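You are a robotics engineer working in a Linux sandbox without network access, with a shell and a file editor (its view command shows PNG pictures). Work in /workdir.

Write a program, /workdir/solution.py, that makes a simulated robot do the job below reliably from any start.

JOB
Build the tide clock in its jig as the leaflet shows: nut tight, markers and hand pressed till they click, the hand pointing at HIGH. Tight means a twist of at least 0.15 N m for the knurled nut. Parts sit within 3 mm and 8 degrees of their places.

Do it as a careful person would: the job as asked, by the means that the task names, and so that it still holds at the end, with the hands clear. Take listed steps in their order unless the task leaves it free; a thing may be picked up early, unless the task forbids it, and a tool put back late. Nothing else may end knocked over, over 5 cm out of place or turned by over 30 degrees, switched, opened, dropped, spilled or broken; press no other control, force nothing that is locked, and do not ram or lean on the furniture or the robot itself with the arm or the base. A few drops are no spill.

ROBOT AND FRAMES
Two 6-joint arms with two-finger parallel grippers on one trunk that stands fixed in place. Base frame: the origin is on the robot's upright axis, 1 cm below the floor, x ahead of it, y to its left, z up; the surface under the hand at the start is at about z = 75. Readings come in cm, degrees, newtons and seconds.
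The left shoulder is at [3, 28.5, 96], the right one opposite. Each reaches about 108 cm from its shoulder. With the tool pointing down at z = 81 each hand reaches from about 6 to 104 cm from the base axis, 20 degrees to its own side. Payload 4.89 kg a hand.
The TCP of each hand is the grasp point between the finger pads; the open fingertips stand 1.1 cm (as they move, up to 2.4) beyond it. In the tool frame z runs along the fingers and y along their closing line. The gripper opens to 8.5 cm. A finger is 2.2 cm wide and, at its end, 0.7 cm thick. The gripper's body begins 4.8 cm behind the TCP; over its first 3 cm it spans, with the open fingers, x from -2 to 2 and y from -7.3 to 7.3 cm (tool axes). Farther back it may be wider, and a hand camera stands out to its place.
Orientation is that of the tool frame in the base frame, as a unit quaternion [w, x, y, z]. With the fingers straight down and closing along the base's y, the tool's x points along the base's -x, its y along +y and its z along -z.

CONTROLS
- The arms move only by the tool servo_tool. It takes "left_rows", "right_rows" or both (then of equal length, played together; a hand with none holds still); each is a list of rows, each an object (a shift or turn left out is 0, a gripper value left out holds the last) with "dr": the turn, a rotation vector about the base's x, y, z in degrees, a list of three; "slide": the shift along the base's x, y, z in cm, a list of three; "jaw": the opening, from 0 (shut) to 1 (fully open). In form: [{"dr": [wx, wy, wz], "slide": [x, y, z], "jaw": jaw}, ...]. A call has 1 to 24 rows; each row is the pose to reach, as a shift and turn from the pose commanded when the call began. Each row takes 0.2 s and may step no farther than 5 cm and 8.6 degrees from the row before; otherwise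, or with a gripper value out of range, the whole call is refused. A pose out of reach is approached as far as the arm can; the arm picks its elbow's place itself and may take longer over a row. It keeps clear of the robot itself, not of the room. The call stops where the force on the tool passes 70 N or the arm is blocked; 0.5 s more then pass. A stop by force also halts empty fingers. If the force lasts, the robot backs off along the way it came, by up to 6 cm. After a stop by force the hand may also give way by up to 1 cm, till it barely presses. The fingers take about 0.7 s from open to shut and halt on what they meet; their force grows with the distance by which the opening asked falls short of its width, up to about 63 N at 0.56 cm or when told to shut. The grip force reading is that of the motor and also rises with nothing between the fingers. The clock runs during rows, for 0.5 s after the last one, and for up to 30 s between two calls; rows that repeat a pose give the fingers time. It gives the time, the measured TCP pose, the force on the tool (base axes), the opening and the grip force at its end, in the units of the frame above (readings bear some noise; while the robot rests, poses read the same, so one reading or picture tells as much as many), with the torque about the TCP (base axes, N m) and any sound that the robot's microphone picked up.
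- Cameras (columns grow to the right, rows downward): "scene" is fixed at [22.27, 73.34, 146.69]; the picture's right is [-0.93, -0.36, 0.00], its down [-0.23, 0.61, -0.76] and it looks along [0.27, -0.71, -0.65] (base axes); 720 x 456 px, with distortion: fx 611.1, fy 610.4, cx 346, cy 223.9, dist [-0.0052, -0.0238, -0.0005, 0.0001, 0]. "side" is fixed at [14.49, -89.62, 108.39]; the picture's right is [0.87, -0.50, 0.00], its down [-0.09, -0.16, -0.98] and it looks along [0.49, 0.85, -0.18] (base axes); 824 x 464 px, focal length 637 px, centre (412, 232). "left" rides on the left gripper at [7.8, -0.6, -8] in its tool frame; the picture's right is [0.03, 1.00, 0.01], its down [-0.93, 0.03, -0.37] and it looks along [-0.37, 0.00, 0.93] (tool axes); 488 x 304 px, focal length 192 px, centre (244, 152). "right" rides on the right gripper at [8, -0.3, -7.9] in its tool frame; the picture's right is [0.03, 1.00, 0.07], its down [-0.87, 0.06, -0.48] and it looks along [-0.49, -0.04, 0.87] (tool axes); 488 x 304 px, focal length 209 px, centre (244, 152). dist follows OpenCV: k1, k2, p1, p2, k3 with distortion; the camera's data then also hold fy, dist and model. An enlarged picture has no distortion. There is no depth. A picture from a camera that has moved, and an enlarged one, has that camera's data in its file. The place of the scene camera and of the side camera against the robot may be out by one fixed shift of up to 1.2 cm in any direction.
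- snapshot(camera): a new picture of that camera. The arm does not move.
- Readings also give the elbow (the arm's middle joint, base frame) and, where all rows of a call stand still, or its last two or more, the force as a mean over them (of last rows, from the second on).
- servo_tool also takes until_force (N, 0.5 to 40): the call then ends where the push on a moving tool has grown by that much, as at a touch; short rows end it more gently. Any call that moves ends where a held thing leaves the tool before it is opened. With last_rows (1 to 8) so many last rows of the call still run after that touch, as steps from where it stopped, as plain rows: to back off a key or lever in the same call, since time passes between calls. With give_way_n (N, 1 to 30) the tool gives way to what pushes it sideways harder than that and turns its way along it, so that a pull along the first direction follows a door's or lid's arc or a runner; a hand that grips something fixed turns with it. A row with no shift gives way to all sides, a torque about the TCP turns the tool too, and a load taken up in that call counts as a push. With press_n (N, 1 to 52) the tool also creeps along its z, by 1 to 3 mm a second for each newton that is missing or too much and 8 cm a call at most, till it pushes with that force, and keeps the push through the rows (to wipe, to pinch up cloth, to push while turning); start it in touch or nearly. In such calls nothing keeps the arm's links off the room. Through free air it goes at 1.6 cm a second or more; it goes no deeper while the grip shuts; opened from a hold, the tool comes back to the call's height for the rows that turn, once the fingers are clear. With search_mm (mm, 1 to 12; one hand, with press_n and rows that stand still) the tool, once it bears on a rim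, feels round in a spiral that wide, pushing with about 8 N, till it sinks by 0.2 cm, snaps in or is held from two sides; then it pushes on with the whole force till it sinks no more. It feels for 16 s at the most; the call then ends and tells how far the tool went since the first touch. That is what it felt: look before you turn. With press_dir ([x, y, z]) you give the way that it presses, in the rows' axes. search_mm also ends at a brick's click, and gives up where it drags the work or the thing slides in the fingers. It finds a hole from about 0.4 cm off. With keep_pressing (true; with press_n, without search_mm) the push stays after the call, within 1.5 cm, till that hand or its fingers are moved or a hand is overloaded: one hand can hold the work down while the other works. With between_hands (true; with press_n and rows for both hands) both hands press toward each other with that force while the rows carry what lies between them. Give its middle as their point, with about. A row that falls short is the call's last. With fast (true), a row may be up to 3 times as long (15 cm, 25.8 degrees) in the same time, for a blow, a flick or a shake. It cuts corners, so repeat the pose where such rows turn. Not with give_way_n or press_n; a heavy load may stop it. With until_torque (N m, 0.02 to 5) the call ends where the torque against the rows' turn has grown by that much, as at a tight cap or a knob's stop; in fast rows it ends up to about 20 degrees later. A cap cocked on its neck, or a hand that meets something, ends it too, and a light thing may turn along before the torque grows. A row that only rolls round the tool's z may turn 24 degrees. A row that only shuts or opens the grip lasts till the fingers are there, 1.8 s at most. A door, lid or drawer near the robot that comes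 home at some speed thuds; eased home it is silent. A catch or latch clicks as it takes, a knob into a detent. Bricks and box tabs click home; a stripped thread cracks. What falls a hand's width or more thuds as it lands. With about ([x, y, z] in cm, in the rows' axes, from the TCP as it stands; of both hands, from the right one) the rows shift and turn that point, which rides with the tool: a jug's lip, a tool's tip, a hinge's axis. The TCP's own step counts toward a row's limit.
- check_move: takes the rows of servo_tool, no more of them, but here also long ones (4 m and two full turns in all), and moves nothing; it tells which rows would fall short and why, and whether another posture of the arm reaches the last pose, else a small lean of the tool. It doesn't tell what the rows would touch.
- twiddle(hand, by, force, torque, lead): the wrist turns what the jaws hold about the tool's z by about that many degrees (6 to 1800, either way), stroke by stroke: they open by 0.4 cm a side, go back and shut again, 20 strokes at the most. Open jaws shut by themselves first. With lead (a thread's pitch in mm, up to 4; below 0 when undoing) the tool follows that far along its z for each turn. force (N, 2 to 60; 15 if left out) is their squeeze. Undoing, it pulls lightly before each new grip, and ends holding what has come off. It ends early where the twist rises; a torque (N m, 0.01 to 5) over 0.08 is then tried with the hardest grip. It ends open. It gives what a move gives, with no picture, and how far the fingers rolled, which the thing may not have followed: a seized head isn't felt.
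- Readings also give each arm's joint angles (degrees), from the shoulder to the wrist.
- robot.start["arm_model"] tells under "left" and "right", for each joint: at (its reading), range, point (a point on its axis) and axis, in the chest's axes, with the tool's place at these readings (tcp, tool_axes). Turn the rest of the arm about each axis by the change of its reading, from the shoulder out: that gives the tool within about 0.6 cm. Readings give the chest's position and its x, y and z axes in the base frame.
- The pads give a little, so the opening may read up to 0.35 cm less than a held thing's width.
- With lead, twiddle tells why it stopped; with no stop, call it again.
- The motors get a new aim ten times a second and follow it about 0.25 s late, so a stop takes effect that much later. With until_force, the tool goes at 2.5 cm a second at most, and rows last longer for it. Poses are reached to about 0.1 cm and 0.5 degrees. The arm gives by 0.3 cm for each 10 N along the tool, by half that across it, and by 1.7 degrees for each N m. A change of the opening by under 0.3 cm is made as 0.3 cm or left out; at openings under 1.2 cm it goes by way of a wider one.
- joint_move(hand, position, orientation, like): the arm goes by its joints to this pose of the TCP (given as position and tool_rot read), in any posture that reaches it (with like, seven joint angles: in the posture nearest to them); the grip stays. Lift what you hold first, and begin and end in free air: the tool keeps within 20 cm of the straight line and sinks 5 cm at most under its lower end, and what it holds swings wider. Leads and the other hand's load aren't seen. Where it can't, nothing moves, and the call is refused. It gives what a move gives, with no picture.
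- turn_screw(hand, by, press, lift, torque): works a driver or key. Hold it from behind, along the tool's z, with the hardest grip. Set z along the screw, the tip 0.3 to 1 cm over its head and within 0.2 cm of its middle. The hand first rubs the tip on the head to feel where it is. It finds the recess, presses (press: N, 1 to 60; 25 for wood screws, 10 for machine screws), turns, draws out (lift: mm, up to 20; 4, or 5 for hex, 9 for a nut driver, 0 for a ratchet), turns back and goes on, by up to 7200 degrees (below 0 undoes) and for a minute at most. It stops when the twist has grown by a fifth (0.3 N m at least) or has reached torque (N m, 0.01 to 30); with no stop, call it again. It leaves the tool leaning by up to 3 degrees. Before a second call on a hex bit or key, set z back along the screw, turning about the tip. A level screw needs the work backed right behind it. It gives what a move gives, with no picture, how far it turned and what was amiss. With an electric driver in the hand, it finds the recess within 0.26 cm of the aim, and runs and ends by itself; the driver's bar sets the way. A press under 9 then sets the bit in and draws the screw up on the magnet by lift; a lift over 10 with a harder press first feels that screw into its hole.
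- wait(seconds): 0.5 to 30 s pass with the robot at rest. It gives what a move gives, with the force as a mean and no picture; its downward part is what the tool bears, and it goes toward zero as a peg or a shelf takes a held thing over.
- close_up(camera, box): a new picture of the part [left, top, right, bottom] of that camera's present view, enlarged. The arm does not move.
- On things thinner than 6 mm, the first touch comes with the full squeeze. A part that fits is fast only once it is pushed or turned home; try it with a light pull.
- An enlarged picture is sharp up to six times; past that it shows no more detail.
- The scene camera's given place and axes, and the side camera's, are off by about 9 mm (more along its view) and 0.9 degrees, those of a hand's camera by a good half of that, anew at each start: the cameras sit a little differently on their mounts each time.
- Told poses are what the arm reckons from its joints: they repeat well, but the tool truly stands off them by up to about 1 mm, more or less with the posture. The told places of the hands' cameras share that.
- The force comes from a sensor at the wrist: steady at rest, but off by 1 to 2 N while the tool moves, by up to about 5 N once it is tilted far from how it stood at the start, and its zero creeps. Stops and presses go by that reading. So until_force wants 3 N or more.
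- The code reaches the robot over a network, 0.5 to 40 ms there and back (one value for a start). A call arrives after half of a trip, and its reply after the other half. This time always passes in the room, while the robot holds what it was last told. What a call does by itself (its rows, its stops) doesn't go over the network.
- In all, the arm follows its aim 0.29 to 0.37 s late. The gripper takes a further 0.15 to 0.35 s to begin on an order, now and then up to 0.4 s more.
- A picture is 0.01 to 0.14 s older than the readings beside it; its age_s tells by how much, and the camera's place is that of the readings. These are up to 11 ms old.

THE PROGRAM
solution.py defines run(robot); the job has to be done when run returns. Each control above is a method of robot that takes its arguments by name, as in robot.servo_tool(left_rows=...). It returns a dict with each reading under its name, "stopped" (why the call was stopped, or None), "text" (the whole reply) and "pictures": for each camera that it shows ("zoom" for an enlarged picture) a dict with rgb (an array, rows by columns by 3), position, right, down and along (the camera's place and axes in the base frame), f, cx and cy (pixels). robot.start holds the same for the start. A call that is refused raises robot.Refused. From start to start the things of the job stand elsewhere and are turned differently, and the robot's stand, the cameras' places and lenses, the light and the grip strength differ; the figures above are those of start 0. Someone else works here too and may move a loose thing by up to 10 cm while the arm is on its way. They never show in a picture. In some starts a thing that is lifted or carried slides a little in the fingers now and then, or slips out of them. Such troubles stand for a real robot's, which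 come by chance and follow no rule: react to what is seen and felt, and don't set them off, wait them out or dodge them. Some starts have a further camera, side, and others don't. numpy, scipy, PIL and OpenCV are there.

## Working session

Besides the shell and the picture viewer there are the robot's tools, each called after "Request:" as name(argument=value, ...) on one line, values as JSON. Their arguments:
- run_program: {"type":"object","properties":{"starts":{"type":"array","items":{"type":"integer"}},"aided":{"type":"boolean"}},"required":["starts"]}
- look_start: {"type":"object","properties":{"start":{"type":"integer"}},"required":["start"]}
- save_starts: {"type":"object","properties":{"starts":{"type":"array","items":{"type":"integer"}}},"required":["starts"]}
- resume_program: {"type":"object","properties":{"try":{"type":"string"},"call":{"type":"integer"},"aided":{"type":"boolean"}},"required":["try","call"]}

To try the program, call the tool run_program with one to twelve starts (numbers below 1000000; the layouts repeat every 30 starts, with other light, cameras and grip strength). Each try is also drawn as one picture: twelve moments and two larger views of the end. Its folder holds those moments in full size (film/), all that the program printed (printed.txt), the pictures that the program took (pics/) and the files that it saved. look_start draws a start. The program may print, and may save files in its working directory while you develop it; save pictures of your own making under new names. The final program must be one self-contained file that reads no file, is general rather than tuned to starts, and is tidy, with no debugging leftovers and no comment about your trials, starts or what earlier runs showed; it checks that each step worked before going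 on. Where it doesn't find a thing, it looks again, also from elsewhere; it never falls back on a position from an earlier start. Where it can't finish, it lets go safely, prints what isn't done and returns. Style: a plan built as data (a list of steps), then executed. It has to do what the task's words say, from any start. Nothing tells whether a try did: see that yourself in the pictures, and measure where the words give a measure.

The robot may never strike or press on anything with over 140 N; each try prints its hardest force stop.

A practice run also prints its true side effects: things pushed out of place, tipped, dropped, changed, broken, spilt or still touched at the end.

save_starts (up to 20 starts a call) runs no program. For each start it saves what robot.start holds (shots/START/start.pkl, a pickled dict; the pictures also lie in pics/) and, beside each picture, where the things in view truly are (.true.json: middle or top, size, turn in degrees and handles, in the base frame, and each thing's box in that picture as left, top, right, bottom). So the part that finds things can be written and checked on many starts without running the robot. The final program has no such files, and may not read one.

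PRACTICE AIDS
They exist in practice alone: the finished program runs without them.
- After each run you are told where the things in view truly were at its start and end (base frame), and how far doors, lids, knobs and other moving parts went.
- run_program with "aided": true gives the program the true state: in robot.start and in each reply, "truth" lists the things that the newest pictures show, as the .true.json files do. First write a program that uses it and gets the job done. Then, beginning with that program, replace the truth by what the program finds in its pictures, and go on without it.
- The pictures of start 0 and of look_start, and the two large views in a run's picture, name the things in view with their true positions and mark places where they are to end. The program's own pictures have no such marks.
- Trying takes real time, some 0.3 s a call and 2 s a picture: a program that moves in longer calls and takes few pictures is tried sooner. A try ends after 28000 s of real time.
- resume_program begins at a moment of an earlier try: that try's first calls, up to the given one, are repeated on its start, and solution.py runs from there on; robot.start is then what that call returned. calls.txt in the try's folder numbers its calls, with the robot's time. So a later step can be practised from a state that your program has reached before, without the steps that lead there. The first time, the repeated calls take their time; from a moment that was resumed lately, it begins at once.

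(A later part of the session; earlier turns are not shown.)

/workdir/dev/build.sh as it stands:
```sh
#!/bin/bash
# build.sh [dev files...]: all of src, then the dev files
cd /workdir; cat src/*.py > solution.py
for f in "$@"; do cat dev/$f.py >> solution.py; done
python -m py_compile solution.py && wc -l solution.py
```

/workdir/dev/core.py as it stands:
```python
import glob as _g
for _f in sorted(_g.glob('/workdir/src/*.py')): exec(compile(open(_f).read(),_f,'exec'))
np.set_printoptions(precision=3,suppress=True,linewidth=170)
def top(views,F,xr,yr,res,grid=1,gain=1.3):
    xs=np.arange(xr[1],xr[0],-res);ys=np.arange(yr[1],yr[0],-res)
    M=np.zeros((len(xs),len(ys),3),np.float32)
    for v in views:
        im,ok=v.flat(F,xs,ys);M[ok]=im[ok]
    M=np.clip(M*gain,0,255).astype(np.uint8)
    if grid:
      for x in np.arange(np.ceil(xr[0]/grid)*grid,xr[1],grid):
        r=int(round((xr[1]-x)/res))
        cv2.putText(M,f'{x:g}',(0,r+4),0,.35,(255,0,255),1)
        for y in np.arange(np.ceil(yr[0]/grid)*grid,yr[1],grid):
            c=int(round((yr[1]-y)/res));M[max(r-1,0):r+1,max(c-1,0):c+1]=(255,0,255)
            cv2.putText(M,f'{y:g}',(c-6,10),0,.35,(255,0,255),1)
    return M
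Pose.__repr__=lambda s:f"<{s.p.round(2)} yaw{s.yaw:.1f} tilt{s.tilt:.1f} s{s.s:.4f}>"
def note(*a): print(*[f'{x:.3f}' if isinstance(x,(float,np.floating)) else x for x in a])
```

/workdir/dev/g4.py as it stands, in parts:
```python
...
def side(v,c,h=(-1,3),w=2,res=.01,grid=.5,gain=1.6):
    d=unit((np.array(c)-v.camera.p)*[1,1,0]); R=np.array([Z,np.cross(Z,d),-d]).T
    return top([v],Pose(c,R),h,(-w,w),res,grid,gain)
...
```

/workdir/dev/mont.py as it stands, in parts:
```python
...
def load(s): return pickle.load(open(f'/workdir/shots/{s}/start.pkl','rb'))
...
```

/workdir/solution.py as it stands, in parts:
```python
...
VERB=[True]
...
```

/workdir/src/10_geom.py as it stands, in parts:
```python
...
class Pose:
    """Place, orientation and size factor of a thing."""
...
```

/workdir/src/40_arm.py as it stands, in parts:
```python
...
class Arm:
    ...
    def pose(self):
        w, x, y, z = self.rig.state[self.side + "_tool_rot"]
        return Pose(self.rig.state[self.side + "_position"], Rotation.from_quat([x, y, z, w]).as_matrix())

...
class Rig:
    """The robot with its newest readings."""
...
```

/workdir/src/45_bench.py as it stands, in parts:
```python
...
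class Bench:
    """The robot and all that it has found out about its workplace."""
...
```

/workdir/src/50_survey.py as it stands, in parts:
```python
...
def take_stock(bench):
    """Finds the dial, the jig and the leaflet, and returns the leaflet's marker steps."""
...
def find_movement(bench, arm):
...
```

```bash
cd /workdir && cat dev/e6.py dev/e7.py dev/e8.py dev/g11.py; ls runs shots | head -60
```

```text
def tr(robot,name,cam='scene'):
    t=robot.snapshot(camera=cam)['truth']; print('TRUTH',[(x['centre'],x['yaw'],x['tilt'],x['foot_top_z']) for x in t if name in x['name']])
J=Pose([59.80,8.05,76.09],turn(Z*1.75))
def run(robot):
    rig=Rig(robot);L,R=rig.arms;VERB[0]=False
    M=Pose([39.66,18.08,74.98],turn(Z*103.))
    g=Pose(M.p+Z*(.75+fingertip(5.4)),tool(M.yaw))
    L.align(g.shifted(Z*6),opening=7);L.align(g);L.set_jaws(4.9)
    held=L.pose.holding(M);held.p[1]=0;L.shift(Z*7)
    g=J.holder(held);L.go(g.shifted(Z*6));L.align(g.shifted(Z*.9));L.go(g.shifted(-Z*.3),stride=.15,until_force=5)
    print('dz',L.pose.p-g.p);L.set_jaws(6.6);L.shift(Z*12);tr(robot,'movement','left')
    D=Pose([58.27,31.43,80.3],turn(Z*76.46))
    def hold(side,inward,lean,press):
        Rm=turn(Z*side)@turn(Y*lean)@tool(0 if inward else 180)
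        c=np.array([1.1 if inward else -1.1,0,fingertip(7)-.6])
        return Pose(turn(Z*side)@np.array([8.7-press,0,-1.16])-Rm@c,Rm)
    def hands(D,press): return {L:D.carrying(hold(0,True,12,press)),R:D.carrying(hold(180,False,12,press))}
    H=hands(D,-1.2)
    for a in (L,R): a.go(H[a].shifted(Z*12),opening=7);a.align(H[a])
    VERB[0]=True
    for press in(-.1,.1,.3):
        rig.play({a:[h]*2 for a,h in hands(D,press).items()})
    G=J.shifted(Z*2.71)
    up=D.shifted(Z*4);ov=Pose([*G.p[:2],up.p[2]],G.R)
    way=[up.towards(ov,t) for t in np.linspace(0,1,22)]
    def carry(way,**o): rig.play({a:[hands(q,press)[a] for q in way] for a in(L,R)},**o)
    carry([D.shifted(Z*z) for z in np.linspace(.5,4,8)])
    carry(way)
    carry([G.shifted(Z*z) for z in (4.8,4.3,3.8,3.8)]);tr(robot,'tide dial')
    carry([G.shifted(Z*z) for z in np.linspace(3.6,-.4,22)],until_force=6);tr(robot,'tide dial')
    for a in(L,R): a.aim=a.pose
    rig.play({a:[a.pose.shifted(unit((a.pose.p-G.p)*[1,1,0])*k) for k in(.3,.6,1,1.5)] for a in (L,R)})
    R.shift(Z*15);L.shift(Z*15);tr(robot,'tide dial','left')
    L.go(Pose([57,19,88],tool(-60,-25)),opening=8.5)
    def spy(size=7): L.picture(G.p+Z,size)
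    # washer
    W=Pose([55.5,-9.3,76.3]);g=Pose(W.p+Z*(fingertip(2)-.15),tool())
    R.go(g.shifted(Z*8),opening=3.2);R.align(g.shifted(Z*2));R.picture(W.p,5);R.align(g);R.set_jaws(1.6);held=R.pose.holding(W);held.p[1]=0
    R.shift(Z*9);R.picture(R.pose.carrying(held).p,5)
    g=Pose(G.p).holder(held);R.go(g.shifted(Z*6));R.align(g.shifted(Z*2.4));R.picture(G.p+Z*2,5);spy()
    R.go(g,stride=.2,until_force=4);print('dz',R.pose.p-g.p);spy();R.shift(Z*.1);R.set_jaws(3.2);R.shift(Z*8);spy();tr(robot,'washer','left')
    # nut
    W=Pose([41.9,-2.0,75.0]);g=Pose(W.p+Z*(fingertip(2)+.2),tool())
    R.go(g.shifted(Z*10),opening=3.2);R.align(g);R.set_jaws(1.6);held=R.pose.holding(W);held.p[1]=0
    R.shift(Z*10);R.picture(R.pose.carrying(held).p,5)
    g=Pose(G.p).holder(held);R.go(g.shifted(Z*6));R.align(g.shifted(Z*2.4));R.picture(G.p+Z*2,5);spy()
    R.go(g,stride=.15,until_force=4);print('dz',R.pose.p-g.p,'nutpose',g.p);spy()
def tr(robot,name,cam='scene'):
    t=robot.snapshot(camera=cam)['truth']; print('TRUTH',[(x['centre'],x['yaw'],x['tilt'],x['foot_top_z']) for x in t if name in x['name'] and abs(x['centre'][1]-8)<9])
J=Pose([59.83,8.06,76.09],turn(Z*1.75))
def run(robot):
    rig=Rig(robot);L,R=rig.arms
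    G=Pose(J.p+Z*2.73,J.R,.9667)
    def spy(p=G.p+Z,size=7): L.picture(p,size)
    for k in range(4):
        r=rig.call('twiddle',hand='right',by=1800,force=20,torque=.25,lead=1.0);tr(robot,'nut','left')
        if k==0: print(r['text'][:600])
        if 'twist' in r['text']: break
    R.aim=R.pose;R.shift(Z*8);spy()
    VERB[0]=False
    # marker
    W=Pose([58.5,-22.4,76.57]);g=Pose(W.p+Z*(fingertip(1.64)+.25),tool())
    R.go(g.shifted(Z*9),opening=2.8);R.align(g.shifted(Z*1.6));R.go(g);R.set_jaws(1.2);held=R.pose.holding(W);held.p[1]=0
    VERB[0]=True
    R.shift(Z*.5);R.shift(Z*9);R.picture(R.pose.carrying(held).p,5)
    VERB[0]=False
    H=G.world(HOURS[0]);g=Pose(H).holder(held);R.go(g.shifted(Z*6));R.align(g.shifted(Z*1.3));R.picture(H+Z,5);spy(H+Z)
    VERB[0]=True
    for z in np.arange(1.1,-1.3,-.15):
        R.go(g.shifted(Z*z));print('cmd %.2f meas %.2f'%(z,R.pose.p[2]-g.p[2]))
    spy(H+Z);R.go(R.pose);R.set_jaws(2.8);R.shift(Z*8);spy(H+Z);tr(robot,'marker','left')
def tr(robot,name,cam='scene'):
    t=robot.snapshot(camera=cam)['truth']; print('TRUTH',[(x['centre'],x['yaw'],x['tilt'],x['foot_top_z']) for x in t if name in x['name'] and abs(x['centre'][1]-8)<9])
J=Pose([59.84,8.08,76.09],turn(Z*1.75))
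def run(robot):
    rig=Rig(robot);L,R=rig.arms
    G=Pose(J.p+Z*2.75,J.R,.9667)
    def spy(p=G.p+Z,size=7): L.picture(p,size)
    VERB[0]=False
    rng=np.random.default_rng(0)
    for mode in ('plain','dither','ditherR','slow'):
        E=[]
        for k in range(10):
            g=Pose([60,0,88]+rng.uniform(-3,3,3)*[1,1,0],tool(rng.uniform(-30,30),rng.uniform(-20,20)))
            ps=R.path(R.aim,g.shifted(Z*3));ps+=R.path(ps[-1],g,.3 if mode=='slow' else 4)
            if mode=='dither': ps+=[g.shifted(a*np.array([np.cos(i*2.2),np.sin(i*2.2),0])) for i,a in enumerate(np.linspace(.3,0,10))]
            if mode=='ditherR': ps+=[g.nudged(np.r_[0,0,0,a*np.array([np.cos(i*2.2),np.sin(i*2.2),0]),0]) for i,a in enumerate(np.linspace(1.2,0,10))]
            rig.play({R:ps+[g]});E.append(np.r_[10*(R.pose.p-g.p),turn_between(g.R,R.pose.R)])
        print(mode,np.mean(E,0),np.std(E,0))
    # lying marker
    R.go(Pose([62,-29.4,86],tool()),opening=8.5);v=R.picture([64.5,-29.4,75.8],5)
    c=np.array([64.2,-29.4,75.82]);d=turn(Z*-3)@X
    Mk=Pose(c+d*.2,np.array([Z,np.cross(-d,Z),-d]).T)
    Rm=tool(-3,-45);corner=np.array([1.1,0,fingertip(1.64)])
    g=Pose(Mk.p-d*.42-Z*.8-Rm@corner,Rm)
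    R.go(g.shifted(Z*8),opening=3);R.align(g.shifted(Z*2));R.picture(Mk.p,5);R.go(g,until_force=5,stride=.2);R.set_jaws(1.0)
    held=R.pose.holding(Mk);held.p[1]=0;print(R.opening);R.shift(Z*10);R.picture(R.pose.carrying(held).p,5)
    H=G.world(HOURS[2]);Rm=tool(0,45);g=Pose(H-Rm@held.p,Rm)
    R.go(g.shifted(Z*6));R.align(g.shifted(Z*1.3));R.picture(H+Z,5);spy(H+Z)
    VERB[0]=True
    R.go(g.shifted(-Z*.3),stride=.15,until_force=5);print(R.pose.p-g.p)
    r=rig.play({R:[R.aim]*4},press_n=30,search_mm=4,press_dir=[0,0,-1]);print(R.pose.p-g.p);spy(H+Z)
    R.set_jaws(2.8);R.shift(Z*8);spy(H+Z);tr(robot,'marker','left')
    # hand
    VERB[0]=False
    R.go(Pose([52,-4.2,88],tool()),opening=8.5);v=R.picture([50,-4.3,75.2],10)
    t=tint(v.smooth);m=(t[...,0]>.8);P=v.on_plane(np.argwhere(m)[:,::-1],Z*75.2);u=np.linalg.svd(P-P.mean(0),full_matrices=False)[2][0];u*=-np.sign(u[0]);print(heading(u))
    W=Pose([51.5,-4.23,75],turn(Z*heading(u)));g=Pose(W.p+Z*(fingertip(1.35)+.3),tool(W.yaw+90))
    R.go(g.shifted(Z*8),opening=2.4);R.align(g.shifted(Z*1.6));R.go(g);R.set_jaws(.8);held=R.pose.holding(W);held.p[1]=0;print(R.opening)
    R.shift(Z*9);R.picture(R.pose.carrying(held).p,9)
    g=G.holder(held);R.go(g.shifted(Z*6));R.align(g.shifted(Z*2.4));spy()
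    VERB[0]=True
    for z in np.arange(2.1,-.3,-.2):
        r=R.go(g.shifted(Z*z));print('cmd %.2f meas %.2f'%(z,R.pose.p[2]-g.p[2]))
        if r.get('heard'):break
    spy();R.go(R.pose);R.set_jaws(2.8);R.shift(Z*8);spy(size=12)
from util import *
from core import *
from truths import truth
import pickle,time
ims=[]
for s in (0,2,27):
    st=pickle.load(open(f'/workdir/runs/012_start{s}/state.pkl','rb'));P=pics(f'012_start{s}','*zoom')
    J=Pose(**st['J']);D=Pose(**st['D2']);tz=D.p[2]-4.2-1.2*D.s
    white=tint_at(View(P[-5],st['R']),D.world(ring(5.8)))
    V=[View(p,st['R'],white) for p in P[-2:]]
    c=J.world([0,-24,0]);c[2]=tz+1.4
    for v in V:
        t=time.time();S=spots_in(v,c,25);im=cv2.resize(v.rgb.astype(np.uint8),None,fx=1.7,fy=1.7)
        for sp in S:
            n=min(TINTS,key=lambda n:unlikeness(sp.tint,n));u=unlikeness(sp.tint,n);q=tuple((v.project(sp.p)*1.7).astype(int))
            cv2.circle(im,q,2,(255,0,255),-1);cv2.putText(im,f'{n[:4]} {u:.1f} {sp.strength:.2f}' if u<1.3 else 'x',(q[0]+8,q[1]),0,.4,(255,255,0))
        ims.append(im)
    for sp in S:
        n=min(TINTS,key=lambda n:unlikeness(sp.tint,n))
        if unlikeness(sp.tint,n)<1.3 and s==2:
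            t=time.time();p=make_out(V,n,sp.p,D.s)
            if p: x=min(truth(s),key=lambda x:norm(x['centre']-p.p));print('    ',x['centre'],x['tilt'],x['yaw'],round(heading(p.axis)),round(time.time()-t,1))
mont(ims,2,'/workdir/v/m.png')
runs:
003_start0
004_start0
005_start0
005_start1
005_start2
006_start0
007_start0
008_start0
008_start1
009_start0
010_start0
011_start0
012_start0
012_start2
012_start27

shots:
0
1
10
11
12
13
14
15
16
17
18
19
2
20
21
22
23
24
25
26
27
28
29
3
30
31
32
33
34
35
36
37
38
39
4
5
6
7
8
9
```

```bash
cd /workdir && head -12 runs/012_start0/calls.txt | cut -c1-200; tail -3 runs/012_start0/calls.txt | cut -c1-200; ls runs/012_start0 runs/012_start0/pics | head -30
```

```text
1 0.1 s snapshot
2 0.1 s snapshot
3 1.5 s servo_tool
4 2.9 s servo_tool
5 2.9 s check_move
6 5.4 s servo_tool
7 5.4 s check_move
8 6.8 s servo_tool
9 6.8 s snapshot
10 6.8 s close_up
11 6.8 s close_up
12 6.8 s close_up
66 58.8 s check_move
67 62.2 s servo_tool
68 62.2 s close_up
runs/012_start0:
calls.txt
film
film.png
pics
printed.txt
solution.py
state.pkl

runs/012_start0/pics:
000_left.json
000_left.png
000_right.json
000_right.png
000_scene.json
000_scene.png
000_side.json
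000_side.png
001_left.json
001_left.png
002_right.json
002_right.png
010_left.json
010_left.png
011_zoom.json
011_zoom.png
012_zoom.json
012_zoom.png
013_zoom.json
013_zoom.png
```

View /workdir/start0/pics/000_scene.png

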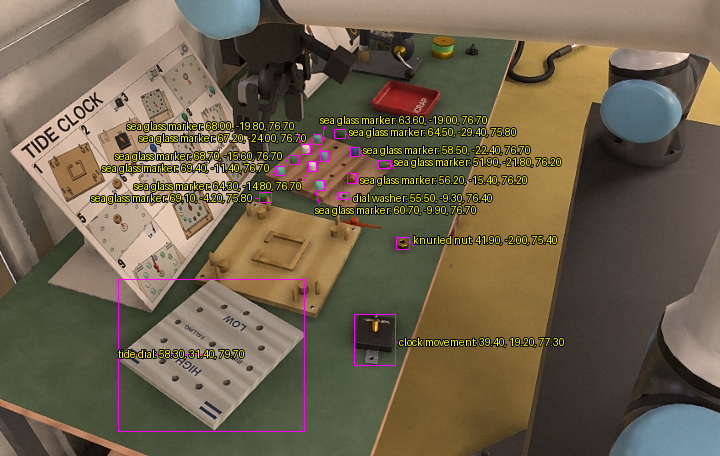

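```bash
cd /workdir && cat > dev/trace.py <<'EOF'

# ---- dev tracing
import pickle as _pk, io as _io, time as _time, traceback as _tb
np.set_printoptions(precision=2,suppress=True,linewidth=250)
_LOG=open('log.txt','w'); NCALL=[0]; VERB=[True]; _T=[0.0]
def note(*a):
    print(f'#{NCALL[0]}',*[f'{x:.3f}' if isinstance(x,(float,np.floating)) else x for x in a],file=_LOG,flush=True)
class _Proxy:
    def __init__(s,r): s._r=r; s.start=r.start; s.Refused=r.Refused
    def __getattr__(s,n):
        f=getattr(s._r,n)
        def g(**k):
            dt=_time.process_time()-_T[0]
            if dt>4: note('  . cpu',dt)
            NCALL[0]+=1
            try: r=f(**k)
            finally: _T[0]=_time.process_time()
            if n in('snapshot','close_up'): note('  . pic',k.get('camera'))
            if n=='check_move' and 'every row is in reach' not in r['text']: note('  . check',r['text'][:200].replace('\n',' '))
            return r
        return g
_call=Rig.call
def _tcall(self,control,**kw):
    r=_call(self,control,**kw)
    extra={k:v for k,v in r.items() if not k.startswith(('left_','right_','chest','left j','right j')) and k not in('text','pictures','truth','time_s') and v is not None}
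    if extra.get('stopped'): extra={k:v for k,v in extra.items() if not k.startswith('stopped ')};extra['stopped']=extra['stopped'].replace('the force on the tool changed by as much as was asked','FORCE').split('; the commanded')[0]
    o={k:v for k,v in kw.items() if not k.endswith('_rows')}
    s=f"  . t{r['time_s']} {control if control!='servo_tool' else ''} {o or ''}"
    for a in self.arms:
        if a.side+'_rows' in kw or kw.get('hand')==a.side: s+=f" {a.side[0].upper()}{a.pose.p} F{a.force} T{a.torque} w{a.opening} g{r[a.side+'_grasp_force']}"
    if any(k not in('stopped','heard') for k in extra) and control=='servo_tool': s='!!'+s
    note(s,extra or '')
    return r
Rig.call=_tcall
Pose.__repr__=lambda s:f"<{s.p} yaw{s.yaw:.1f} tilt{s.tilt:.1f} s{s.s:.4f}>"
class _P(_pk.Pickler):
    def persistent_id(s,o):
        if isinstance(o,_Proxy): return 'robot'
        if isinstance(o,type) and globals().get(o.__name__) is o and o.__module__==Pose.__module__: return o.__name__
def checkpoint(bench,tag,**more):
    st=bench.rig.state; bench.rig.state=None
    with open(f'ck_{NCALL[0]}_{tag}.pkl','wb') as f: _P(f,protocol=1).dump(dict(bench=bench,n=NCALL[0],**more))
    bench.rig.state=st; note('CHECKPOINT',tag)
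def restore(robot,blob):
    class U(_pk.Unpickler):
        def persistent_load(s,k): return robot if k=='robot' else globals()[k]
    d=U(_io.BytesIO(blob)).load(); d['bench'].rig.state=robot.start; NCALL[0]=d['n']
    return d
EOF
cat > dev/e10.py <<'EOF'
def run(robot):
    b=Bench(_Proxy(robot))
    try:
        steps=take_stock(b); note(steps); checkpoint(b,'stock',steps=steps)
        m=find_movement(b,b.left); checkpoint(b,'mov',steps=steps)
        print('ok',b.jig,b.dial,m.pose)
    except Exception: note(_tb.format_exc()); print(_tb.format_exc()[-600:])
EOF
dev/build.sh trace e10
```

```text
1458 solution.py
```

Request:
run_program(starts=[0])

```text
start 0: the program ran to its end; ended at 54 s after 54 calls; force stops 0; side effects: none; picture: runs/013_start0/film.png
truly, at the start (base frame, cm): clock movement middle [39.4, 19.2, 77.3], turned 13.0 degrees; tide dial middle [58.3, 31.4, 79.7], turned -14.0 degrees; dial washer middle [55.5, -9.3, 76.4], turned -176.0 degrees; sea glass marker middle [58.5, -22.4, 76.7], turned -84.0 degrees; sea glass marker middle [51.9, -21.8, 76.2], turned 117.0 degrees; sea glass marker middle [64.5, -29.4, 75.8], turned -3.0 degrees; sea glass marker middle [64.3, -14.8, 76.7], turned -51.0 degrees; sea glass marker middle [68.7, -15.6, 76.7], turned -166.0 degrees; sea glass marker middle [69.1, -4.2, 75.8], turned 69.0 degrees; sea glass marker middle [56.2, -15.4, 76.2], turned 2.0 degrees; sea glass marker middle [67.2, -24.0, 76.7], turned -150.0 degrees; sea glass marker middle [69.4, -11.4, 76.7], turned 20.0 degrees; sea glass marker middle [68.0, -19.8, 76.7], turned -25.0 degrees; sea glass marker middle [60.7, -9.9, 76.7], turned -138.0 degrees; sea glass marker middle [63.6, -19.0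, 76.7], turned 121.0 degrees; knurled nut middle [41.9, -2.0, 75.4], turned 170.0 degrees
truly, at the end (base frame, cm): clock movement middle [39.4, 19.2, 77.3], turned 13.0 degrees; tide dial middle [58.3, 31.4, 79.7], turned -14.0 degrees; dial washer middle [55.5, -9.3, 76.4], turned -176.0 degrees; sea glass marker middle [58.5, -22.4, 76.7], turned -84.0 degrees; sea glass marker middle [51.9, -21.8, 76.2], turned 117.0 degrees; sea glass marker middle [64.5, -29.4, 75.8], turned -3.0 degrees; sea glass marker middle [64.3, -14.8, 76.7], turned -51.0 degrees; sea glass marker middle [68.7, -15.6, 76.7], turned -166.0 degrees; sea glass marker middle [69.1, -4.2, 75.8], turned 69.0 degrees; sea glass marker middle [56.2, -15.4, 76.2], turned 2.0 degrees; sea glass marker middle [67.2, -24.0, 76.7], turned -150.0 degrees; sea glass marker middle [69.4, -11.4, 76.7], turned 20.0 degrees; sea glass marker middle [68.0, -19.8, 76.7], turned -25.0 degrees; sea glass marker middle [60.7, -9.9, 76.7], turned -138.0 degrees; sea glass marker middle [63.6, -19.0, 76.7], turned 121.0 degrees; knurled nut middle [41.9, -2.0, 75.4], turned 170.0 degrees
ok <[59.79  8.05 76.12] yaw1.9 tilt0.0 s0.9633> <[58.27 31.43 80.3 ] yaw76.7 tilt0.0 s0.9682> <[39.72 18.07 74.95] yaw103.9 tilt0.0 s0.9619>
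```

```bash
cd /workdir && grep -v '  \. ' runs/013_start0/log.txt | cut -c1-700; grep -E 'cpu|!!|check |FORCE' runs/013_start0/log.txt; ls runs/013_start0
```

```text
#10 dial <[58.8  31.88 79.7 ] yaw76.7 tilt0.0 s1.0063> 0.415 1
#13 jig? <[60.34  8.26 75.36] yaw2.0 tilt0.0 s1.0056> 0.957
#29 calibrated left 5 [ 0.13 -0.18  1.36  0.3  -0.43  0.09] <[58.27 31.43 80.3 ] yaw76.7 tilt0.1 s0.9682> 0.016 0.488 [ 0.06 -0.08]
#35 jig <[59.79  8.05 76.12] yaw1.9 tilt0.0 s0.9633> 0.963
#41 leaflet <[13.36 -3.11 -1.28] yaw1.6 tilt59.7 s1.0018> 0.970
#45 leaflet reads 1.000 ['blue', 'green', 'green', 'white', 'green', 'green', 'brown', 'aqua', 'aqua', 'white', 'aqua', 'aqua'] [{'blue', 'white', 'brown'}, {'white', 'green'}, {'white', 'aqua'}] [-0.43  0.63 -0.7  -0.55 -0.69 -0.55 -0.03 -0.03 -0.71 -0.55 -0.72 -0.54  0.44 -0.35 -0.63 -0.01 -0.63 -0.01 -0.04 -0.04 -0.62 -0.01 -0.63 -0.02]
#45 [[(0, 'blue'), (3, 'white'), (6, 'brown'), (9, 'white')], [(1, 'green'), (2, 'green'), (4, 'green'), (5, 'green')], [(7, 'aqua'), (8, 'aqua'), (10, 'aqua'), (11, 'aqua')]]
#45 CHECKPOINT stock
#54 movement <[39.72 18.07 74.95] yaw103.9 tilt0.0 s0.9619> 0.881
#54 CHECKPOINT mov
#28   . t27.4  {'until_force': 4} L[54.98 32.14 82.7 ] F[-0.3 -0.6 -0.5] T[ 0.13 -0.07  0.01] w0.0 g50.7 {'stopped': 'stopped in row 13 (left hand): FORCE'}
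calls.txt
ck_45_stock.pkl
ck_54_mov.pkl
film
film.png
log.txt
pics
printed.txt
solution.py
```

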